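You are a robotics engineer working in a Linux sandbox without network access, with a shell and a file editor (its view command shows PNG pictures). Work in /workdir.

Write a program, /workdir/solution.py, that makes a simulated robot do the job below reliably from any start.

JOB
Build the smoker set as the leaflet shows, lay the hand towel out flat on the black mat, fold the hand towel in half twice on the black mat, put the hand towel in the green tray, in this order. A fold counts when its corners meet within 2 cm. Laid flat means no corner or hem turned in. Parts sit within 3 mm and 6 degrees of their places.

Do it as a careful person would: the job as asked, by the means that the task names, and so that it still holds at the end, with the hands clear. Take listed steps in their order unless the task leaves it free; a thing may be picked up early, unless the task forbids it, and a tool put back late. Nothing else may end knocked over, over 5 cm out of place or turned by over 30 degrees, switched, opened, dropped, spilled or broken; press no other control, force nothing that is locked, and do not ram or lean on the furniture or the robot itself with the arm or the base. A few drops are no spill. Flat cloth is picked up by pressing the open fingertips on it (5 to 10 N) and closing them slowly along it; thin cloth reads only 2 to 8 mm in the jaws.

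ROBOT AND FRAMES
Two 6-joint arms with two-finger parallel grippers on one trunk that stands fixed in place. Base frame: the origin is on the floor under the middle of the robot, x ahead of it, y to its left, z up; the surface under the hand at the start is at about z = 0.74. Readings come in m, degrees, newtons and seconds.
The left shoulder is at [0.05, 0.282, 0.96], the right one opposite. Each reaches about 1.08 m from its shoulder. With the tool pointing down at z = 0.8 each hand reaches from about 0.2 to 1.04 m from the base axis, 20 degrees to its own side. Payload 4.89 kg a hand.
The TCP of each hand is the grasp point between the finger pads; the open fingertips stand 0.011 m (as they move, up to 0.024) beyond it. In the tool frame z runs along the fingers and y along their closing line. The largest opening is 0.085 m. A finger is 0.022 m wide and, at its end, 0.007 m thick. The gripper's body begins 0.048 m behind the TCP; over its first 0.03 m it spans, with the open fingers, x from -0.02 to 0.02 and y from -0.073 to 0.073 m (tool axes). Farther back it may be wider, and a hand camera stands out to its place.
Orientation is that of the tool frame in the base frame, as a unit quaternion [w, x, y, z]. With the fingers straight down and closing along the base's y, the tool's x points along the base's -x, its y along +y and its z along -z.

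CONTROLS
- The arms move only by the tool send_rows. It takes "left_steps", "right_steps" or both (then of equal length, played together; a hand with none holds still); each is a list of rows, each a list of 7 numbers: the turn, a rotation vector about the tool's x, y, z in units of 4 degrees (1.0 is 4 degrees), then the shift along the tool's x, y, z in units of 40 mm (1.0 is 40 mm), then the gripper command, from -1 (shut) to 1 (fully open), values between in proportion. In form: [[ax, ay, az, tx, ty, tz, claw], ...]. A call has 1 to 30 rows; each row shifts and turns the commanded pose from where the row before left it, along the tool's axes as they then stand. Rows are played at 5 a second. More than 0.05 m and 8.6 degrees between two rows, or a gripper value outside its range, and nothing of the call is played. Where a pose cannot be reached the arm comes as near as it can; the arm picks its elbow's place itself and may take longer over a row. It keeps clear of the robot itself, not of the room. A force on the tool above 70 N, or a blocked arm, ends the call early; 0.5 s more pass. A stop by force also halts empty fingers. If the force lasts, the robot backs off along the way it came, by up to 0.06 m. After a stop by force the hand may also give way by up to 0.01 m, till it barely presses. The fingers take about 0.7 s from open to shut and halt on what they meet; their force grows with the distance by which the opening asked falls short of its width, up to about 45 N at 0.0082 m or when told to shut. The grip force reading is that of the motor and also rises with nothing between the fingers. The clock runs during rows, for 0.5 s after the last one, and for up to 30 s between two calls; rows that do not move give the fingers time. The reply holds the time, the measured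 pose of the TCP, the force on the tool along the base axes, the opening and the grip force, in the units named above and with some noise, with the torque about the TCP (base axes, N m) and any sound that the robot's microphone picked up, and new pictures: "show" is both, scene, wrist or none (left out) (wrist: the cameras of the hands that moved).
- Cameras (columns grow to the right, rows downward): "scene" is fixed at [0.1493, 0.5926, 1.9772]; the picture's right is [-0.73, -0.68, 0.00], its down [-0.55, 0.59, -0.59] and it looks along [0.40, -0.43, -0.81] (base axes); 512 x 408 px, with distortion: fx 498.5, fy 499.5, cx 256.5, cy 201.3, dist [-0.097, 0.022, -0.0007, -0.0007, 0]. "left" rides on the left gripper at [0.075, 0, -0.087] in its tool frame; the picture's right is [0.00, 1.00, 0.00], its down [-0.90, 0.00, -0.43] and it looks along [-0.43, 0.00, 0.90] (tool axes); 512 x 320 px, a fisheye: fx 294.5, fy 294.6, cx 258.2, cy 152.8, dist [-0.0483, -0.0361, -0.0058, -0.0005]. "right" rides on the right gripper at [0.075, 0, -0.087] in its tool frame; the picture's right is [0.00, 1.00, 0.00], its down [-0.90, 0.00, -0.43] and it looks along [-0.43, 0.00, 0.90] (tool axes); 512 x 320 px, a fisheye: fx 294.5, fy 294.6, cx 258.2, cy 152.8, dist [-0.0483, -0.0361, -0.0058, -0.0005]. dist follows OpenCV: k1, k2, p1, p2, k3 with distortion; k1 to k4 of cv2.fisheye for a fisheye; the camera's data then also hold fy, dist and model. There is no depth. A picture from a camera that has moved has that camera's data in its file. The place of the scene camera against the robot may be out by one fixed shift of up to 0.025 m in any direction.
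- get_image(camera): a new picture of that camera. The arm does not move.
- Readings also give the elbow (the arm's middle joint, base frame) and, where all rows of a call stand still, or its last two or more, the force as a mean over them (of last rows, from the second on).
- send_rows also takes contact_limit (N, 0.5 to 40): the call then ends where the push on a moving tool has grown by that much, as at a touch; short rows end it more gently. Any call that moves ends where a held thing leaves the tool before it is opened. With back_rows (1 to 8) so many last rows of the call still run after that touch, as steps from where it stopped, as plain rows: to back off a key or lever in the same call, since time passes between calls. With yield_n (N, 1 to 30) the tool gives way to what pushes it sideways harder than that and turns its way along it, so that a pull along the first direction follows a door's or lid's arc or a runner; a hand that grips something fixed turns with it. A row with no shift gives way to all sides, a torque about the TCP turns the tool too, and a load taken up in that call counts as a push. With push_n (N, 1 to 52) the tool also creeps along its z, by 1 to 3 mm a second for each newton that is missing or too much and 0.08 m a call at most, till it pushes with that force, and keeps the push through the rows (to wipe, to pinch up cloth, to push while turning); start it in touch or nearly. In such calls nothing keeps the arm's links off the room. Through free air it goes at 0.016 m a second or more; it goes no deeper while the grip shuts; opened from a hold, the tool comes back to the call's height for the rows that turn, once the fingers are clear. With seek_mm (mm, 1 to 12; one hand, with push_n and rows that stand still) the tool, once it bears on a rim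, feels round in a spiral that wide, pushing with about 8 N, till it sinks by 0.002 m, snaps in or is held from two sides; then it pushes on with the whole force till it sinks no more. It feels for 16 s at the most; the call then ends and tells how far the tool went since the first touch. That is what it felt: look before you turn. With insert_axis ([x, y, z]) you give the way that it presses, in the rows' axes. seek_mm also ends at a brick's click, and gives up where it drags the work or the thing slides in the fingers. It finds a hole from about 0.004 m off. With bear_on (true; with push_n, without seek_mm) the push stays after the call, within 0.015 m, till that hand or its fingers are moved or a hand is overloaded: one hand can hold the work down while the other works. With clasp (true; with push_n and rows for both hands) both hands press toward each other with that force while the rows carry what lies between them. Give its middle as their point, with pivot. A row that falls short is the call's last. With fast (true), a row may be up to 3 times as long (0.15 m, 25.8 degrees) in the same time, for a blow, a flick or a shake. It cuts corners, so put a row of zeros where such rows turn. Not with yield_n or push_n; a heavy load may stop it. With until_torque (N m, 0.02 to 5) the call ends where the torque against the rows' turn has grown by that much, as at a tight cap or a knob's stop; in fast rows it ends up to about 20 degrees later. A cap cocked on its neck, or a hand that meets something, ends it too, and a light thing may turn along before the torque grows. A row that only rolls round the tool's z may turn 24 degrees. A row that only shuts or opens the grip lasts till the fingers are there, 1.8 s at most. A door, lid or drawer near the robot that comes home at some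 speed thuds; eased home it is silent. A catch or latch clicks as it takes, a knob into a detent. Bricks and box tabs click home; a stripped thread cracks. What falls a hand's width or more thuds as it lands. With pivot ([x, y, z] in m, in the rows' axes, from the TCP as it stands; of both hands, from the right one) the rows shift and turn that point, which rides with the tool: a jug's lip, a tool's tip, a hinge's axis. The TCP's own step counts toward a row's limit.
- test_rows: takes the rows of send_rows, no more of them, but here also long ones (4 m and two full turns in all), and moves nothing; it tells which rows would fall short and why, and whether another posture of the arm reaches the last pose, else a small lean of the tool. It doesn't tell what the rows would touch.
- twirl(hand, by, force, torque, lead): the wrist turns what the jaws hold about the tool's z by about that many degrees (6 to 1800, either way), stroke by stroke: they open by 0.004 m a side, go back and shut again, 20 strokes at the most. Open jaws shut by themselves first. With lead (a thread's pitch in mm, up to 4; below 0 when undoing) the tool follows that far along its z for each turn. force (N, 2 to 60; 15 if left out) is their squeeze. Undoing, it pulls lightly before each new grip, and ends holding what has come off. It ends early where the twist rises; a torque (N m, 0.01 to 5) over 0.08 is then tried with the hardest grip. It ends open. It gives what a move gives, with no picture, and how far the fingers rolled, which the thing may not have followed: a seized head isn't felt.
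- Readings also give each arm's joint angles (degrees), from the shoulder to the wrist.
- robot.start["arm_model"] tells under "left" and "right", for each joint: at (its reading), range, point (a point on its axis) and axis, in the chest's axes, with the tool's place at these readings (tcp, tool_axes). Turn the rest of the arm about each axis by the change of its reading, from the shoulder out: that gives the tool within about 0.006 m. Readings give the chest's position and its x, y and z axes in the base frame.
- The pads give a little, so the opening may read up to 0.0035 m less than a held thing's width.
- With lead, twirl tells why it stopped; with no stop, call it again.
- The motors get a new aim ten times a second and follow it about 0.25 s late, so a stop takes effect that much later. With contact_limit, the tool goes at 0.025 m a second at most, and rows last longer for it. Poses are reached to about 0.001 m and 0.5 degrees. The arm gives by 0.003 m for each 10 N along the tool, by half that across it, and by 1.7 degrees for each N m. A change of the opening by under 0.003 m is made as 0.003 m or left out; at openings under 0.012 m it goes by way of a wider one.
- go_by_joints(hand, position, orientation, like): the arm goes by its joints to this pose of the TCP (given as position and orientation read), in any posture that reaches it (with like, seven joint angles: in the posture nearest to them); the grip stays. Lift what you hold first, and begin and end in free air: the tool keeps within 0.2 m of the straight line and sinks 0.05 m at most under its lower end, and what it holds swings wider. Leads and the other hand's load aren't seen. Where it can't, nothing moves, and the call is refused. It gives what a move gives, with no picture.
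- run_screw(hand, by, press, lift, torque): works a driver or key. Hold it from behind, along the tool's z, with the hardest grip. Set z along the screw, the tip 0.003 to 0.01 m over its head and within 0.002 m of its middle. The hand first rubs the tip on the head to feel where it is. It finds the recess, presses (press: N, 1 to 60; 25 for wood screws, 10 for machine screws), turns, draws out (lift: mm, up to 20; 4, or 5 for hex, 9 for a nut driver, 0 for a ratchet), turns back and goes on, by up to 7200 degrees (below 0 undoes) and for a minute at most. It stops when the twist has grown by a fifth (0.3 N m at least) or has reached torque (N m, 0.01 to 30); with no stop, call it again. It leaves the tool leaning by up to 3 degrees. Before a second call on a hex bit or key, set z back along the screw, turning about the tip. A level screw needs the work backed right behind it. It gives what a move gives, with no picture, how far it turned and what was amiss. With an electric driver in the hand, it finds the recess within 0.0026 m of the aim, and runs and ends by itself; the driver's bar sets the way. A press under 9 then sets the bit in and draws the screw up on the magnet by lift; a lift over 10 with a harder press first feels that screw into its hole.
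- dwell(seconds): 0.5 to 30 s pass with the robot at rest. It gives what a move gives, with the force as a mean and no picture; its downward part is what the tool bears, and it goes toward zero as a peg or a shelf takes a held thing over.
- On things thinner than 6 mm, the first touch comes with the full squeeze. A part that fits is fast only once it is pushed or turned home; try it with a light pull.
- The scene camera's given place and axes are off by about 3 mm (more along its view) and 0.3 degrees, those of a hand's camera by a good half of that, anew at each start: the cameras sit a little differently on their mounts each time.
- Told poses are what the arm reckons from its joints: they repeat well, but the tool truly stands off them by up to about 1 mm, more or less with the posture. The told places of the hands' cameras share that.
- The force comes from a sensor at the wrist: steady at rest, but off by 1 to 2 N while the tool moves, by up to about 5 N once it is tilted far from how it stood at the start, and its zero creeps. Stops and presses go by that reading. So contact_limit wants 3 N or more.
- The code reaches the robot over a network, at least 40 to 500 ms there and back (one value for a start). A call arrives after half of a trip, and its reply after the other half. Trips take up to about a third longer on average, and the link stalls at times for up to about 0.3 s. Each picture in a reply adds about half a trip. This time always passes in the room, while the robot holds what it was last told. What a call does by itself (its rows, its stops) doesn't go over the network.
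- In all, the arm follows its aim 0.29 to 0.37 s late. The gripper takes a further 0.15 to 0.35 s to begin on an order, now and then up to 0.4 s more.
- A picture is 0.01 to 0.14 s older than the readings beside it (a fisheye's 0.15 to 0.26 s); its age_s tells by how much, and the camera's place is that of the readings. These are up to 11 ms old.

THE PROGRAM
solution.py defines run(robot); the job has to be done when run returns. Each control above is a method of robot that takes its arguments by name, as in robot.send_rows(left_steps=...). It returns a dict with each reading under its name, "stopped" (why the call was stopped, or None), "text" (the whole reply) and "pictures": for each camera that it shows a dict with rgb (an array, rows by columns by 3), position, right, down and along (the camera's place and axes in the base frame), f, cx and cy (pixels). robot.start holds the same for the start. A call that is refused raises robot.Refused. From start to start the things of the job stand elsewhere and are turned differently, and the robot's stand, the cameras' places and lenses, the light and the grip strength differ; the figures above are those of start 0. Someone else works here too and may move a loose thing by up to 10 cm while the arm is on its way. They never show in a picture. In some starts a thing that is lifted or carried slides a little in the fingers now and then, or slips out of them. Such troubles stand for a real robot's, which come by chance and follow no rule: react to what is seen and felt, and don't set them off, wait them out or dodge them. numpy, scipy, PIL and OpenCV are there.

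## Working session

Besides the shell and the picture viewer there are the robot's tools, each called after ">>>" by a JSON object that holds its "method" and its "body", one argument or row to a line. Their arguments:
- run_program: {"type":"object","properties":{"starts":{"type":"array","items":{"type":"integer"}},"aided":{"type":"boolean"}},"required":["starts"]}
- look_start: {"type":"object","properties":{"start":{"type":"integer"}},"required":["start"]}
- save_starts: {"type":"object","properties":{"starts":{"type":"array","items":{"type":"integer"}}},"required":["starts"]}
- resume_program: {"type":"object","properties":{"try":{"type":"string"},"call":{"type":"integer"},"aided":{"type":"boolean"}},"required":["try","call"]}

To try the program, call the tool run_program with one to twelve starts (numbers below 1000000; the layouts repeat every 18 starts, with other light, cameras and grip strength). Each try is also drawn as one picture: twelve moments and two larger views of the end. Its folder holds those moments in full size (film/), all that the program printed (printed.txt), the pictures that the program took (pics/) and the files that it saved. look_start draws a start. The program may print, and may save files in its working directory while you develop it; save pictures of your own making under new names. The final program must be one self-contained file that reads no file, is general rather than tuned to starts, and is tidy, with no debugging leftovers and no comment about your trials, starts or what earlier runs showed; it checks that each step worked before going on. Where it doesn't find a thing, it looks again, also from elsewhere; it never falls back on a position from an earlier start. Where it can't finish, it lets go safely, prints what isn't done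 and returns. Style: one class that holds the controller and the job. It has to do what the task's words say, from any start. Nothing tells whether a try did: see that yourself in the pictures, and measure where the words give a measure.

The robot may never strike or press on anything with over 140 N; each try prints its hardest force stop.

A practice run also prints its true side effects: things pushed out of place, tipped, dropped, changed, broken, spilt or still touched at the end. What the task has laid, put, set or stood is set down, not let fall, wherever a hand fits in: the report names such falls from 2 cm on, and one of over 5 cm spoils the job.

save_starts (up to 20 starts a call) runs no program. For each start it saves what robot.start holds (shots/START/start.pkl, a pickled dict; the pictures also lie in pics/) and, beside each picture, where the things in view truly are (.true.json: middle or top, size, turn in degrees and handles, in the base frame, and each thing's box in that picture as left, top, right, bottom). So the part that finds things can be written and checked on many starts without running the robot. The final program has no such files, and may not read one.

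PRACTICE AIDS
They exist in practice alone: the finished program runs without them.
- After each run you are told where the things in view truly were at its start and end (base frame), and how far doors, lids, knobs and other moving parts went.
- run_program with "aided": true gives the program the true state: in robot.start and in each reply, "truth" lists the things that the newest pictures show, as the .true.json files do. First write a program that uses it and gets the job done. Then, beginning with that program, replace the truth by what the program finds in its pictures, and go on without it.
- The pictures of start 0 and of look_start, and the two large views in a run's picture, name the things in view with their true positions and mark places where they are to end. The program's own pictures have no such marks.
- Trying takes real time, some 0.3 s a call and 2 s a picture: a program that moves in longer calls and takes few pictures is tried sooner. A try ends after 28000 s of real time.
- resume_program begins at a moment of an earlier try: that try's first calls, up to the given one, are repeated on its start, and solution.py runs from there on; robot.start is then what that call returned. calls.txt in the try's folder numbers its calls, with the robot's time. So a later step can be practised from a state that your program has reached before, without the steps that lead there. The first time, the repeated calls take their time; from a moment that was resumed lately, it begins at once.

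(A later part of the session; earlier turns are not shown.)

>>> {"method": "run_program", "body": {
  "starts": [36,37,38,39,40,42,44,45,47,49,50,52],
  "aided": true
}}

```text
start 36: the program ran to its end; ended at 1353 s after 538 calls; force stops 0; side effects: none; picture: runs/012_start36/film.png
truly, at the start (base frame, m): slate serving board middle [0.845, -0.319, 0.747], turned -100.0 degrees; copper coaster middle [0.674, -0.216, 0.748], turned 95.0 degrees; small whisky glass middle [0.725, -0.334, 0.78], turned -87.0 degrees; grey chilling stone middle [0.605, -0.462, 0.752], turned -10.0 degrees; oak smoker top middle [0.637, -0.341, 0.759], turned -89.0 degrees; steel chip basket middle [0.73, -0.15, 0.751], turned -5.0 degrees; walnut smoker lid middle [0.593, -0.198, 0.757], turned 5.0 degrees; red oak chip tin middle [0.674, -0.575, 0.763], turned 80.0 degrees; blue almond dish middle [0.702, -0.471, 0.754], turned -74.0 degrees; hand towel middle [0.672, 0.35, 0.757], its own corners [[0.653, 0.395, 0.743], [0.581, 0.328, 0.745], [0.612, 0.242, 0.75], [0.725, 0.366, 0.769]], 41% lying open; black mat top [0.755, 0.045, 0.742], turned -90.0 degrees; tray top [0.905, 0.388, 0.744], turned -88.0 degrees
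truly, at the end (base frame, m): slate serving board middle [0.845, -0.319, 0.747], turned -100.0 degrees; copper coaster middle [0.845, -0.318, 0.756], turned 85.0 degrees; small whisky glass middle [0.844, -0.319, 0.792], turned -86.0 degrees; oak smoker top middle [0.844, -0.319, 0.843], turned -78.0 degrees; walnut smoker lid middle [0.846, -0.319, 0.879], turned -3.0 degrees; red oak chip tin middle [0.832, -0.398, 0.771], turned -101.0 degrees; blue almond dish middle [0.859, -0.239, 0.762], turned -155.0 degrees; hand towel middle [0.906, 0.39, 0.76], its own corners [[0.832, 0.448, 0.747], [0.834, 0.461, 0.748], [0.85, 0.445, 0.764], [0.857, 0.453, 0.747]], 26% lying open; black mat top [0.755, 0.045, 0.742], turned -90.0 degrees; tray top [0.905, 0.388, 0.744], turned -88.0 degrees; green tray middle [0.905, 0.388, 0.75], turned -88.0 degrees; leaflet middle [1.024, -0.03, 0.873], turned -90.0 degrees
truly, parts that move: pink gift box inner wall turns from 90 (shut) to 0 (open) degrees: -0 at the start, -0 to -0 on the way, -0 at the end; pink gift box wall top turns from 90 (shut) to 0 (open) degrees: -0 at the start, -0 to -0 on the way, -0 at the end; pink gift box front wall turns from 90 (shut) to 0 (open) degrees: -0 at the start, -0 to -0 on the way, -0 at the end; pink gift box right front ear turns from 90 (shut) to 0 (open) degrees: -0 at the start, -0 to -0 on the way, -0 at the end; pink gift box left front ear turns from 90 (shut) to 0 (open) degrees: -0 at the start, -0 to -0 on the way, -0 at the end

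start 37: the program ran to its end; ended at 1571 s after 620 calls; force stops 0; side effects: none; picture: runs/012_start37/film.png
truly, at the start (base frame, m): slate serving board middle [0.715, -0.29, 0.747], turned -90.0 degrees; copper coaster middle [0.554, -0.232, 0.748], turned -7.0 degrees; small whisky glass middle [0.595, -0.525, 0.78], turned 121.0 degrees; grey chilling stone middle [0.455, -0.248, 0.752], turned -104.0 degrees; oak smoker top middle [0.506, -0.389, 0.759], turned 176.0 degrees; steel chip basket middle [0.62, -0.174, 0.751], turned 91.0 degrees; walnut smoker lid middle [0.468, -0.184, 0.757], turned -123.0 degrees; red oak chip tin middle [0.624, -0.397, 0.763], turned 145.0 degrees; blue almond dish middle [0.467, -0.538, 0.754], turned -152.0 degrees; hand towel middle [0.52, 0.378, 0.757], its own corners [[0.501, 0.424, 0.743], [0.434, 0.347, 0.746], [0.456, 0.289, 0.754], [0.533, 0.421, 0.775]], 35% lying open; black mat top [0.605, 0.045, 0.742], turned -90.0 degrees; tray top [0.798, 0.36, 0.744], turned -81.0 degrees; leaflet middle [0.874, -0.03, 0.873], turned -90.0 degrees; green tray middle [0.798, 0.36, 0.75], turned -81.0 degrees
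truly, at the end (base frame, m): slate serving board middle [0.715, -0.29, 0.747], turned -90.0 degrees; copper coaster middle [0.716, -0.29, 0.756], turned -17.0 degrees; small whisky glass middle [0.715, -0.291, 0.792], turned 148.0 degrees; oak smoker top middle [0.714, -0.29, 0.843], turned -178.0 degrees; walnut smoker lid middle [0.715, -0.289, 0.879], turned -130.0 degrees; red oak chip tin middle [0.715, -0.372, 0.771], turned -91.0 degrees; blue almond dish middle [0.715, -0.208, 0.762], turned 157.0 degrees; hand towel middle [0.806, 0.346, 0.758], its own corners [[0.731, 0.401, 0.75], [0.72, 0.405, 0.752], [0.735, 0.395, 0.768], [0.746, 0.404, 0.747]], 26% lying open; black mat top [0.605, 0.045, 0.742], turned -90.0 degrees; tray top [0.798, 0.36, 0.744], turned -81.0 degrees; green tray middle [0.798, 0.36, 0.75], turned -81.0 degrees; leaflet middle [0.874, -0.03, 0.873], turned -90.0 degrees; leaflet middle [1.069, 0.02, 0.873], turned 90.0 degrees
truly, parts that move: pink gift box inner wall turns from 90 (shut) to 0 (open) degrees: -0 at the start, -0 to -0 on the way, -0 at the end; pink gift box wall top turns from 90 (shut) to 0 (open) degrees: -0 at the start, -0 to -0 on the way, -0 at the end; pink gift box front wall turns from 90 (shut) to 0 (open) degrees: -0 at the start, -0 to -0 on the way, -0 at the end; pink gift box right front ear turns from 90 (shut) to 0 (open) degrees: -0 at the start, -0 to -0 on the way, -0 at the end; pink gift box left front ear turns from 90 (shut) to 0 (open) degrees: -0 at the start, -0 to -0 on the way, -0 at the end; pink gift box right side turns from 90 (shut) to 0 (open) degrees: -0 at the start, -0 to -0 on the way, -0 at the end

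start 38: the program ran to its end; ended at 1321 s after 553 calls; force stops 0; side effects: none; picture: runs/012_start38/film.png
truly, at the start (base frame, m): slate serving board middle [0.862, -0.326, 0.747], turned -88.0 degrees; copper coaster middle [0.746, -0.263, 0.748], turned -89.0 degrees; small whisky glass middle [0.717, -0.341, 0.78], turned -92.0 degrees; grey chilling stone middle [0.593, -0.289, 0.752], turned 101.0 degrees; oak smoker top middle [0.614, -0.398, 0.759], turned -170.0 degrees; steel chip basket middle [0.767, -0.196, 0.752], turned 42.0 degrees; walnut smoker lid middle [0.654, -0.226, 0.757], turned -107.0 degrees; red oak chip tin middle [0.627, -0.565, 0.763], turned -51.0 degrees; blue almond dish middle [0.737, -0.5, 0.754], turned -30.0 degrees; hand towel middle [0.677, 0.318, 0.758], its own corners [[0.659, 0.368, 0.743], [0.591, 0.289, 0.745], [0.609, 0.237, 0.757], [0.694, 0.359, 0.775]], 35% lying open; black mat top [0.755, -0.005, 0.742], turned -90.0 degrees; tray top [0.91, 0.304, 0.744], turned -88.0 degrees; green tray middle [0.91, 0.304, 0.75], turned -88.0 degrees
truly, at the end (base frame, m): slate serving board middle [0.862, -0.326, 0.747], turned -88.0 degrees; copper coaster middle [0.863, -0.325, 0.756], turned 4.0 degrees; small whisky glass middle [0.863, -0.325, 0.792], turned -90.0 degrees; oak smoker top middle [0.863, -0.325, 0.843], turned -158.0 degrees; walnut smoker lid middle [0.863, -0.326, 0.879], turned -115.0 degrees; red oak chip tin middle [0.865, -0.407, 0.771], turned -91.0 degrees; blue almond dish middle [0.861, -0.244, 0.762], turned -88.0 degrees; hand towel middle [0.908, 0.303, 0.761], its own corners [[0.847, 0.373, 0.762], [0.84, 0.373, 0.766], [0.839, 0.355, 0.773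], [0.849, 0.366, 0.747]], 23% lying open; black mat top [0.755, -0.005, 0.742], turned -90.0 degrees; tray top [0.909, 0.304, 0.744], turned -88.0 degrees; green tray middle [0.909, 0.304, 0.75], turned -88.0 degrees; leaflet middle [1.024, -0.08, 0.873], turned -90.0 degrees
truly, parts that move: pink gift box inner wall turns from 90 (shut) to 0 (open) degrees: -0 at the start, -0 to -0 on the way, -0 at the end; pink gift box wall top turns from 90 (shut) to 0 (open) degrees: -0 at the start, -0 to -0 on the way, -0 at the end; pink gift box right front ear turns from 90 (shut) to 0 (open) degrees: -0 at the start, -0 to -0 on the way, -0 at the end; pink gift box front wall turns from 90 (shut) to 0 (open) degrees: -0 at the start, -0 to -0 on the way, -0 at the end

start 39: the program ran to its end; ended at 1376 s after 558 calls; force stops 0; side effects: none; picture: runs/012_start39/film.png
truly, at the start (base frame, m): slate serving board middle [0.715, -0.24, 0.747], turned -90.0 degrees; copper coaster middle [0.625, -0.453, 0.748], turned 21.0 degrees; small whisky glass middle [0.588, -0.261, 0.78], turned 154.0 degrees; grey chilling stone middle [0.431, -0.188, 0.752], turned -177.0 degrees; oak smoker top middle [0.475, -0.27, 0.759], turned -100.0 degrees; steel chip basket middle [0.589, -0.18, 0.751], turned -142.0 degrees; walnut smoker lid middle [0.52, -0.502, 0.757], turned -2.0 degrees; red oak chip tin middle [0.52, -0.148, 0.763], turned 77.0 degrees; blue almond dish middle [0.524, -0.373, 0.754], turned 20.0 degrees; hand towel middle [0.547, 0.412, 0.757], its own corners [[0.526, 0.46, 0.743], [0.464, 0.377, 0.745], [0.496, 0.312, 0.746], [0.558, 0.456, 0.775]], 36% lying open; black mat top [0.605, 0.095, 0.742], turned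 -90.0 degrees; tray top [0.767, 0.407, 0.744], turned -86.0 degrees; green tray middle [0.767, 0.407, 0.75], turned -86.0 degrees; leaflet middle [0.874, 0.02, 0.873], turned -90.0 degrees
truly, at the end (base frame, m): hand towel middle [0.775, 0.418, 0.76], its own corners [[0.7, 0.47, 0.768], [0.715, 0.476, 0.747], [0.707, 0.485, 0.755], [0.701, 0.477, 0.76]], 25% lying open; black mat top [0.605, 0.095, 0.742], turned -90.0 degrees; tray top [0.767, 0.408, 0.744], turned -86.0 degrees; green tray middle [0.767, 0.408, 0.75], turned -86.0 degrees; leaflet middle [0.874, 0.02, 0.873], turned -90.0 degrees
truly, parts that move: pink gift box inner wall turns from 90 (shut) to 0 (open) degrees: -0 at the start, -0 to -0 on the way, -0 at the end; pink gift box wall top turns from 90 (shut) to 0 (open) degrees: -0 at the start, -0 to -0 on the way, -0 at the end; pink gift box front wall turns from 90 (shut) to 0 (open) degrees: -0 at the start, -0 to -0 on the way, -0 at the end; pink gift box left front ear turns from 90 (shut) to 0 (open) degrees: -0 at the start, -0 to -0 on the way, -0 at the end; pink gift box right front ear turns from 90 (shut) to 0 (open) degrees: -0 at the start, -0 to -0 on the way, -0 at the end

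start 40: the program ran to its end; ended at 1560 s after 566 calls; force stops 0; side effects: none; picture: runs/012_start40/film.png
truly, at the start (base frame, m): slate serving board middle [0.785, -0.069, 0.749], turned -90.0 degrees; copper coaster middle [0.617, -0.142, 0.748], turned 33.0 degrees; small whisky glass middle [0.593, -0.475, 0.78], turned -13.0 degrees; grey chilling stone middle [0.691, -0.11, 0.752], turned 100.0 degrees; oak smoker top middle [0.589, -0.272, 0.759], turned 49.0 degrees; steel chip basket middle [0.538, -0.082, 0.751], turned -166.0 degrees; walnut smoker lid middle [0.81, -0.243, 0.757], turned -149.0 degrees; red oak chip tin middle [0.695, -0.406, 0.763], turned -150.0 degrees; blue almond dish middle [0.896, -0.296, 0.754], turned 30.0 degrees; hand towel middle [0.614, 0.477, 0.757], its own corners [[0.578, 0.515, 0.743], [0.543, 0.418, 0.746], [0.585, 0.372, 0.759], [0.614, 0.525, 0.771]], 36% lying open; black mat top [0.705, 0.145, 0.742], turned -90.0 degrees; tray top [0.864, 0.478, 0.744], turned -81.0 degrees
truly, at the end (base frame, m): slate serving board middle [0.786, -0.155, 0.747], turned -90.0 degrees; copper coaster middle [0.787, -0.155, 0.756], turned 45.0 degrees; small whisky glass middle [0.786, -0.154, 0.792], turned 29.0 degrees; oak smoker top middle [0.786, -0.154, 0.843], turned 70.0 degrees; walnut smoker lid middle [0.786, -0.154, 0.879], turned -180.0 degrees; red oak chip tin middle [0.786, -0.235, 0.771], turned -92.0 degrees; blue almond dish middle [0.786, -0.074, 0.762], turned -55.0 degrees; hand towel middle [0.886, 0.47, 0.763], its own corners [[0.797, 0.531, 0.752], [0.819, 0.453, 0.747], [0.813, 0.523, 0.747], [0.799, 0.534, 0.747]], 28% lying open; black mat top [0.705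, 0.145, 0.742], turned -90.0 degrees; tray top [0.864, 0.478, 0.744], turned -81.0 degrees; green tray middle [0.864, 0.478, 0.75], turned -81.0 degrees; pink gift box inner wall middle [0.69, -0.671, 0.741], turned to -0.0 degrees (shut 90.0, open 0.0); pink gift box right front ear middle [0.587, -0.731, 0.741], turned to -0.0 degrees (shut 90.0, open 0.0)
truly, parts that move: pink gift box inner wall turns from 90 (shut) to 0 (open) degrees: -0 at the start, -0 to -0 on the way, -0 at the end; pink gift box right front ear turns from 90 (shut) to 0 (open) degrees: -0 at the start, -0 to -0 on the way, -0 at the end; pink gift box wall top turns from 90 (shut) to 0 (open) degrees: -0 at the start, -0 to -0 on the way, -0 at the end; pink gift box front wall turns from 90 (shut) to 0 (open) degrees: -0 at the start, -0 to -0 on the way, -0 at the end; pink gift box left front ear turns from 90 (shut) to 0 (open) degrees: -0 at the start, -0 to -0 on the way, -0 at the end

start 42: the program ran to its end; ended at 1611 s after 663 calls; force stops 0; side effects: none; picture: runs/012_start42/film.png
truly, at the start (base frame, m): slate serving board middle [0.712, -0.296, 0.747], turned -88.0 degrees; copper coaster middle [0.608, -0.217, 0.748], turned -95.0 degrees; small whisky glass middle [0.591, -0.353, 0.78], turned -80.0 degrees; grey chilling stone middle [0.577, -0.439, 0.752], turned 26.0 degrees; oak smoker top middle [0.479, -0.335, 0.759], turned -20.0 degrees; steel chip basket middle [0.58, -0.149, 0.751], turned 73.0 degrees; walnut smoker lid middle [0.508, -0.231, 0.757], turned 60.0 degrees; red oak chip tin middle [0.561, -0.553, 0.763], turned -38.0 degrees; blue almond dish middle [0.479, -0.453, 0.754], turned 84.0 degrees;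 hand towel middle [0.497, 0.345, 0.757], its own corners [[0.492, 0.397, 0.743], [0.407, 0.337, 0.745], [0.409, 0.272, 0.752], [0.522, 0.385, 0.77]], 36% lying open; black mat top [0.605, 0.045, 0.742], turned -90.0 degrees; tray top [0.769, 0.366, 0.744], turned -80.0 degrees; green tray middle [0.769, 0.366, 0.75], turned -80.0 degrees; leaflet middle [0.874, -0.03, 0.873], turned -90.0 degrees
truly, at the end (base frame, m): slate serving board middle [0.712, -0.296, 0.747], turned -88.0 degrees; copper coaster middle [0.711, -0.296, 0.756], turned -74.0 degrees; small whisky glass middle [0.712, -0.296, 0.792], turned -68.0 degrees; oak smoker top middle [0.712, -0.296, 0.843], turned -9.0 degrees; walnut smoker lid middle [0.711, -0.296, 0.879], turned 52.0 degrees; red oak chip tin middle [0.716, -0.376, 0.771], turned -87.0 degrees; blue almond dish middle [0.71, -0.214, 0.762], turned 26.0 degrees; hand towel middle [0.777, 0.374, 0.76], its own corners [[0.701, 0.436, 0.758], [0.707, 0.422, 0.769], [0.699, 0.42, 0.747], [0.701, 0.424, 0.751]], 24% lying open; black mat top [0.605, 0.045, 0.742], turned -90.0 degrees; tray top [0.769, 0.366, 0.744], turned -80.0 degrees; green tray middle [0.769, 0.366, 0.75], turned -80.0 degrees; leaflet middle [0.874, -0.03, 0.873], turned -90.0 degrees
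truly, parts that move: pink gift box inner wall turns from 90 (shut) to 0 (open) degrees: -0 at the start, -0 to -0 on the way, -0 at the end; pink gift box wall top turns from 90 (shut) to 0 (open) degrees: -0 at the start, -0 to -0 on the way, -0 at the end; pink gift box front wall turns from 90 (shut) to 0 (open) degrees: -0 at the start, -0 to -0 on the way, -0 at the end; pink gift box right front ear turns from 90 (shut) to 0 (open) degrees: -0 at the start, -0 to -0 on the way, -0 at the end; pink gift box left front ear turns from 90 (shut) to 0 (open) degrees: -0 at the start, -0 to -0 on the way, -0 at the end

start 44: the program ran to its end; ended at 1346 s after 533 calls; force stops 0; side effects: none; picture: runs/012_start44/film.png
truly, at the start (base frame, m): slate serving board middle [0.704, -0.176, 0.749], turned 96.0 degrees; copper coaster middle [0.573, -0.208, 0.748], turned 89.0 degrees; small whisky glass middle [0.478, -0.148, 0.78], turned 54.0 degrees; grey chilling stone middle [0.637, -0.403, 0.752], turned 1.0 degrees; oak smoker top middle [0.474, -0.269, 0.759], turned -80.0 degrees; steel chip basket middle [0.598, -0.322, 0.751], turned 105.0 degrees; walnut smoker lid middle [0.74, -0.378, 0.757], turned -24.0 degrees; red oak chip tin middle [0.561, -0.407, 0.763], turned -37.0 degrees; blue almond dish middle [0.446, -0.413, 0.754], turned 43.0 degrees; hand towel middle [0.529, 0.44, 0.758], its own corners [[0.492, 0.495, 0.743], [0.465, 0.381, 0.746], [0.482, 0.342, 0.749], [0.544, 0.464, 0.762]], 38% lying open; black mat top [0.605, 0.095, 0.742], turned -90.0 degrees; tray top [0.786, 0.426, 0.744], turned -89.0 degrees; green tray middle [0.786, 0.426, 0.75], turned -89.0 degrees; leaflet middle [0.874,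 0.02, 0.873], turned -90.0 degrees
truly, at the end (base frame, m): slate serving board middle [0.707, -0.208, 0.747], turned 96.0 degrees; copper coaster middle [0.707, -0.208, 0.756], turned 85.0 degrees; small whisky glass middle [0.707, -0.207, 0.792], turned 41.0 degrees; oak smoker top middle [0.707, -0.207, 0.843], turned -73.0 degrees; walnut smoker lid middle [0.706, -0.207, 0.879], turned -7.0 degrees; red oak chip tin middle [0.715, -0.288, 0.771], turned -83.0 degrees; blue almond dish middle [0.697, -0.129, 0.762], turned -10.0 degrees; hand towel middle [0.79, 0.418, 0.762], its own corners [[0.73, 0.477, 0.747], [0.72, 0.469, 0.763], [0.719, 0.483, 0.76], [0.727, 0.481, 0.751]], 23% lying open; black mat top [0.605, 0.095, 0.742], turned -90.0 degrees; tray top [0.786, 0.426, 0.744], turned -89.0 degrees; green tray middle [0.786, 0.426, 0.75], turned -89.0 degrees; leaflet middle [0.874, 0.02, 0.873], turned -90.0 degrees
truly, parts that move: pink gift box inner wall turns from 90 (shut) to 0 (open) degrees: -0 at the start, -0 to -0 on the way, -0 at the end; pink gift box wall top turns from 90 (shut) to 0 (open) degrees: -0 at the start, -0 to -0 on the way, -0 at the end; pink gift box front wall turns from 90 (shut) to 0 (open) degrees: -0 at the start, -0 to -0 on the way, -0 at the end; pink gift box left front ear turns from 90 (shut) to 0 (open) degrees: -0 at the start, -0 to -0 on the way, -0 at the end; pink gift box right front ear turns from 90 (shut) to 0 (open) degrees: -0 at the start, -0 to -0 on the way, -0 at the end

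start 45: the program ran to its end; ended at 1524 s after 535 calls; force stops 0; side effects: none; picture: runs/012_start45/film.png
truly, at the start (base frame, m): slate serving board middle [0.815, -0.29, 0.747], turned -90.0 degrees; copper coaster middle [0.708, -0.284, 0.748], turned -101.0 degrees; small whisky glass middle [0.7, -0.373, 0.78], turned -81.0 degrees; grey chilling stone middle [0.612, -0.19, 0.752], turned -55.0 degrees; oak smoker top middle [0.595, -0.332, 0.759], turned -104.0 degrees; steel chip basket middle [0.696, -0.216, 0.751], turned -91.0 degrees; walnut smoker lid middle [0.615, -0.249, 0.757], turned -177.0 degrees; red oak chip tin middle [0.643, -0.475, 0.763], turned 125.0 degrees; blue almond dish middle [0.744, -0.532, 0.754], turned 78.0 degrees; hand towel middle [0.625, 0.39, 0.758], its own corners [[0.586, 0.431, 0.743], [0.553, 0.33, 0.746], [0.598, 0.286, 0.763], [0.625, 0.436, 0.767]], 36% lying open; black mat top [0.705, 0.045, 0.742], turned -90.0 degrees; tray top [0.906, 0.345, 0.744], turned -109.0 degrees; green tray middle [0.906, 0.345, 0.75], turned -109.0 degrees; leaflet middle [0.974, -0.03, 0.873], turned -90.0 degrees
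truly, at the end (base frame, m): slate serving board middle [0.815, -0.29, 0.747], turned -90.0 degrees; copper coaster middle [0.815, -0.29, 0.756], turned -41.0 degrees; small whisky glass middle [0.816, -0.29, 0.792], turned -72.0 degrees; oak smoker top middle [0.816, -0.29, 0.843], turned -94.0 degrees; walnut smoker lid middle [0.815, -0.291, 0.879], turned -177.0 degrees; red oak chip tin middle [0.814, -0.372, 0.771], turned -93.0 degrees; blue almond dish middle [0.814, -0.21, 0.762], turned 18.0 degrees; hand towel middle [0.627, 0.101, 0.754], its own corners [[0.531, 0.051, 0.745], [0.57, 0.188, 0.764], [0.578, 0.187, 0.755], [0.571, 0.184, 0.755]], 33% lying open; black mat top [0.705, 0.045, 0.742], turned -90.0 degrees; tray top [0.906, 0.345, 0.744], turned -109.0 degrees; leaflet middle [0.974, -0.03, 0.873], turned -90.0 degrees; green tray middle [0.906, 0.345, 0.75], turned -109.0 degrees
truly, parts that move: pink gift box inner wall turns from 90 (shut) to 0 (open) degrees: -0 at the start, -0 to -0 on the way, -0 at the end; pink gift box wall top turns from 90 (shut) to 0 (open) degrees: -0 at the start, -0 to -0 on the way, -0 at the end; pink gift box right front ear turns from 90 (shut) to 0 (open) degrees: -0 at the start, -0 to -0 on the way, -0 at the end; pink gift box front wall turns from 90 (shut) to 0 (open) degrees: -0 at the start, -0 to -0 on the way, -0 at the end; pink gift box left front ear turns from 90 (shut) to 0 (open) degrees: -0 at the start, -0 to -0 on the way, -0 at the end

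start 47: the program ran to its end; ended at 1343 s after 516 calls; force stops 0; side effects: none; picture: runs/012_start47/film.png
truly, at the start (base frame, m): slate serving board middle [0.798, -0.357, 0.747], turned -91.0 degrees; copper coaster middle [0.694, -0.453, 0.748], turned -166.0 degrees; small whisky glass middle [0.65, -0.225, 0.78], turned 82.0 degrees; grey chilling stone middle [0.524, -0.204, 0.752], turned -21.0 degrees; oak smoker top middle [0.687, -0.355, 0.759], turned 78.0 degrees; steel chip basket middle [0.732, -0.2, 0.751], turned -128.0 degrees; walnut smoker lid middle [0.594, -0.31, 0.757], turned 152.0 degrees; red oak chip tin middle [0.608, -0.509, 0.763], turned -56.0 degrees; blue almond dish middle [0.703, -0.596, 0.754], turned 30.0 degrees; hand towel middle [0.622, 0.328, 0.757], its own corners [[0.589, 0.371, 0.743], [0.549, 0.275, 0.745], [0.602, 0.21, 0.76], [0.622, 0.375, 0.769]], 38% lying open; black mat top [0.705, -0.005, 0.742], turned -90.0 degrees; tray top [0.908, 0.307, 0.744], turned -84.0 degrees
truly, at the end (base frame, m): slate serving board middle [0.798, -0.357, 0.747], turned -91.0 degrees; copper coaster middle [0.797, -0.357, 0.756], turned -137.0 degrees; small whisky glass middle [0.798, -0.357, 0.792], turned 72.0 degrees; oak smoker top middle [0.798, -0.357, 0.843], turned 87.0 degrees; walnut smoker lid middle [0.798, -0.357, 0.879], turned 152.0 degrees; red oak chip tin middle [0.798, -0.437, 0.771], turned -93.0 degrees; blue almond dish middle [0.799, -0.277, 0.762], turned -20.0 degrees; hand towel middle [0.625, 0.049, 0.754], its own corners [[0.571, 0.132, 0.752], [0.588, 0.148, 0.748], [0.522, -0.001, 0.743], [0.565, 0.129, 0.745]], 34% lying open; black mat top [0.705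, -0.005, 0.742], turned -90.0 degrees; tray top [0.907, 0.307, 0.744], turned -84.0 degrees; leaflet middle [0.974, -0.08, 0.873], turned -90.0 degrees; green tray middle [0.907, 0.307, 0.75], turned -84.0 degrees
truly, parts that move: pink gift box inner wall turns from 90 (shut) to 0 (open) degrees: -0 at the start, -0 to -0 on the way, -0 at the end; pink gift box wall top turns from 90 (shut) to 0 (open) degrees: -0 at the start, -0 to -0 on the way, -0 at the end; pink gift box front wall turns from 90 (shut) to 0 (open) degrees: -0 at the start, -0 to -0 on the way, -0 at the end; pink gift box left front ear turns from 90 (shut) to 0 (open) degrees: -0 at the start, -0 to -0 on the way, -0 at the end; pink gift box right front ear turns from 90 (shut) to 0 (open) degrees: -0 at the start, -0 to -0 on the way, -0 at the end

start 49: the program ran to its end; ended at 1380 s after 555 calls; force stops 0; side effects: none; picture: runs/012_start49/film.png
truly, at the start (base frame, m): slate serving board middle [0.815, -0.29, 0.747], turned -90.0 degrees; copper coaster middle [0.673, -0.226, 0.748], turned -164.0 degrees; small whisky glass middle [0.815, -0.493, 0.78], turned 119.0 degrees; grey chilling stone middle [0.716, -0.311, 0.752], turned -93.0 degrees; oak smoker top middle [0.691, -0.537, 0.759], turned -68.0 degrees; steel chip basket middle [0.649, -0.149, 0.751], turned 52.0 degrees; walnut smoker lid middle [0.588, -0.268, 0.757], turned -115.0 degrees; red oak chip tin middle [0.571, -0.359, 0.763], turned -144.0 degrees; blue almond dish middle [0.683, -0.418, 0.754], turned -74.0 degrees; hand towel middle [0.624, 0.363, 0.758], its own corners [[0.601, 0.412, 0.743], [0.536, 0.327, 0.746], [0.565, 0.273, 0.761], [0.639, 0.408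, 0.762]], 35% lying open; black mat top [0.705, 0.045, 0.742], turned -90.0 degrees; tray top [0.87, 0.374, 0.744], turned -99.0 degrees; green tray middle [0.87, 0.374, 0.75], turned -99.0 degrees; leaflet middle [0.974, -0.03, 0.873], turned -90.0 degrees
truly, at the end (base frame, m): slate serving board middle [0.815, -0.29, 0.747], turned -90.0 degrees; copper coaster middle [0.814, -0.29, 0.756], turned -155.0 degrees; small whisky glass middle [0.815, -0.29, 0.792], turned 140.0 degrees; oak smoker top middle [0.815, -0.289, 0.843], turned -51.0 degrees; walnut smoker lid middle [0.815, -0.29, 0.879], turned -153.0 degrees; red oak chip tin middle [0.815, -0.37, 0.771], turned -94.0 degrees; blue almond dish middle [0.815, -0.209, 0.762], turned -144.0 degrees; hand towel middle [0.873, 0.363, 0.761], its own corners [[0.826, 0.434, 0.751], [0.823, 0.446, 0.751], [0.81, 0.433, 0.755], [0.833, 0.433, 0.747]], 25% lying open; black mat top [0.705, 0.045, 0.742], turned -90.0 degrees; tray top [0.87, 0.374, 0.744], turned -99.0 degrees; green tray middle [0.87, 0.374, 0.75], turned -99.0 degrees; leaflet middle [0.974, -0.03, 0.873], turned -90.0 degrees
truly, parts that move: pink gift box inner wall turns from 90 (shut) to 0 (open) degrees: -0 at the start, -0 to -0 on the way, -0 at the end; pink gift box wall top turns from 90 (shut) to 0 (open) degrees: -0 at the start, -0 to -0 on the way, -0 at the end; pink gift box left front ear turns from 90 (shut) to 0 (open) degrees: -0 at the start, -0 to -0 on the way, -0 at the end; pink gift box front wall turns from 90 (shut) to 0 (open) degrees: -0 at the start, -0 to -0 on the way, -0 at the end; pink gift box right front ear turns from 90 (shut) to 0 (open) degrees: -0 at the start, -0 to -0 on the way, -0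 at the end

start 50: the program ran to its end; ended at 1373 s after 542 calls; force stops 0; side effects: none; picture: runs/012_start50/film.png
truly, at the start (base frame, m): slate serving board middle [0.881, -0.382, 0.747], turned -90.0 degrees; copper coaster middle [0.778, -0.332, 0.748], turned 63.0 degrees; small whisky glass middle [0.7, -0.552, 0.78], turned 53.0 degrees; grey chilling stone middle [0.799, -0.247, 0.753], turned -73.0 degrees; oak smoker top middle [0.736, -0.437, 0.759], turned 116.0 degrees; steel chip basket middle [0.977, -0.433, 0.751], turned 72.0 degrees; walnut smoker lid middle [0.803, -0.567, 0.757], turned -22.0 degrees; red oak chip tin middle [0.638, -0.363, 0.763], turned -102.0 degrees; blue almond dish middle [0.679, -0.277, 0.754], turned -69.0 degrees; hand towel middle [0.72, 0.244, 0.758], its own corners [[0.715, 0.298, 0.743], [0.631, 0.235, 0.745], [0.635, 0.164, 0.753], [0.747, 0.276, 0.783]], 37% lying open; black mat top [0.805, -0.055, 0.742], turned -90.0 degrees; tray top [0.976, 0.281, 0.744], turned -83.0 degrees
truly, at the end (base frame, m): slate serving board middle [0.881, -0.382, 0.747], turned -90.0 degrees; copper coaster middle [0.881, -0.381, 0.756], turned 53.0 degrees; small whisky glass middle [0.882, -0.381, 0.792], turned 64.0 degrees; oak smoker top middle [0.882, -0.381, 0.843], turned 116.0 degrees; walnut smoker lid middle [0.881, -0.38, 0.879], turned -12.0 degrees; red oak chip tin middle [0.88, -0.464, 0.771], turned -91.0 degrees; blue almond dish middle [0.883, -0.3, 0.762], turned -149.0 degrees; hand towel middle [0.728, 0.02, 0.756], its own corners [[0.655, 0.092, 0.762], [0.694, -0.004, 0.771], [0.661, 0.082, 0.746], [0.667, 0.086, 0.751]], 27% lying open; black mat top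 [0.805, -0.055, 0.742], turned -90.0 degrees; tray top [0.976, 0.281, 0.744], turned -83.0 degrees; green tray middle [0.976, 0.281, 0.75], turned -83.0 degrees; leaflet middle [1.074, -0.13, 0.873], turned -90.0 degrees
truly, parts that move: pink gift box inner wall turns from 90 (shut) to 0 (open) degrees: -0 at the start, -0 to -0 on the way, -0 at the end; pink gift box wall top turns from 90 (shut) to 0 (open) degrees: -0 at the start, -0 to -0 on the way, -0 at the end; pink gift box right front ear turns from 90 (shut) to 0 (open) degrees: -0 at the start, -0 to -0 on the way, -0 at the end; pink gift box front wall turns from 90 (shut) to 0 (open) degrees: -0 at the start, -0 to -0 on the way, -0 at the end; pink gift box left front ear turns from 90 (shut) to 0 (open) degrees: -0 at the start, -0 to -0 on the way, -0 at the end

start 52: the program ran to its end; ended at 1574 s after 554 calls; force stops 0; side effects: none; picture: runs/012_start52/film.png
truly, at the start (base frame, m): slate serving board middle [0.77, 0.005, 0.747], turned 57.0 degrees; copper coaster middle [0.533, 0.16, 0.748], turned -117.0 degrees; small whisky glass middle [0.58, 0.053, 0.78], turned -103.0 degrees; grey chilling stone middle [0.444, 0.217, 0.752], turned 55.0 degrees; oak smoker top middle [0.471, 0.025, 0.759], turned -79.0 degrees; steel chip basket middle [0.589, 0.239, 0.751], turned -37.0 degrees; walnut smoker lid middle [0.425, 0.141, 0.757], turned -121.0 degrees; red oak chip tin middle [0.526, -0.136, 0.763], turned -174.0 degrees; blue almond dish middle [0.602, -0.045, 0.754], turned 64.0 degrees; hand towel middle [0.523, 0.826, 0.757], its own corners [[0.487, 0.865, 0.743], [0.453, 0.765, 0.745], [0.491, 0.723, 0.763], [0.521, 0.874, 0.767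]], 35% lying open; black mat top [0.605, 0.445, 0.742], turned -90.0 degrees; tray top [0.787, 0.773, 0.744], turned -105.0 degrees
truly, at the end (base frame, m): slate serving board middle [0.77, 0.005, 0.747], turned 57.0 degrees; copper coaster middle [0.771, 0.005, 0.756], turned -160.0 degrees; small whisky glass middle [0.771, 0.006, 0.792], turned -116.0 degrees; oak smoker top middle [0.77, 0.006, 0.843], turned -92.0 degrees; walnut smoker lid middle [0.77, 0.006, 0.879], turned -154.0 degrees; red oak chip tin middle [0.725, -0.063, 0.771], turned -124.0 degrees; blue almond dish middle [0.815, 0.075, 0.762], turned -19.0 degrees; hand towel middle [0.52, 0.488, 0.753], its own corners [[0.465, 0.577, 0.746], [0.421, 0.411, 0.743], [0.472, 0.578, 0.757], [0.46, 0.573, 0.756]], 35% lying open; black mat top [0.605, 0.445, 0.742], turned -90.0 degrees; tray top [0.787, 0.773, 0.744], turned -105.0 degrees; leaflet middle [0.874, 0.37, 0.873], turned -90.0 degrees; green tray middle [0.787, 0.773, 0.75], turned -105.0 degrees
truly, parts that move: pink gift box inner wall turns from 90 (shut) to 0 (open) degrees: -0 at the start, -0 to -0 on the way, -0 at the end; pink gift box wall top turns from 90 (shut) to 0 (open) degrees: -0 at the start, -0 to -0 on the way, -0 at the end; pink gift box right front ear turns from 90 (shut) to 0 (open) degrees: -0 at the start, -0 to -0 on the way, -0 at the end; pink gift box front wall turns from 90 (shut) to 0 (open) degrees: -0 at the start, -0 to -0 on the way, -0 at the end; pink gift box left front ear turns from 90 (shut) to 0 (open) degrees: -0 at the start, -0 to -0 on the way, -0 at the end; pink gift box left side turns from 90 (shut) to 0 (open) degrees: -0 at the start, -0 to -0 on the way, -0 at the end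; pink gift box back wall turns from 90 (shut) to 0 (open) degrees: -0 at the start, -0 to -0 on the way, -0 at the end; pink gift box right side turns from 90 (shut) to 0 (open) degrees: -0 at the start, -0 to -0 on the way, -0 at the end
```

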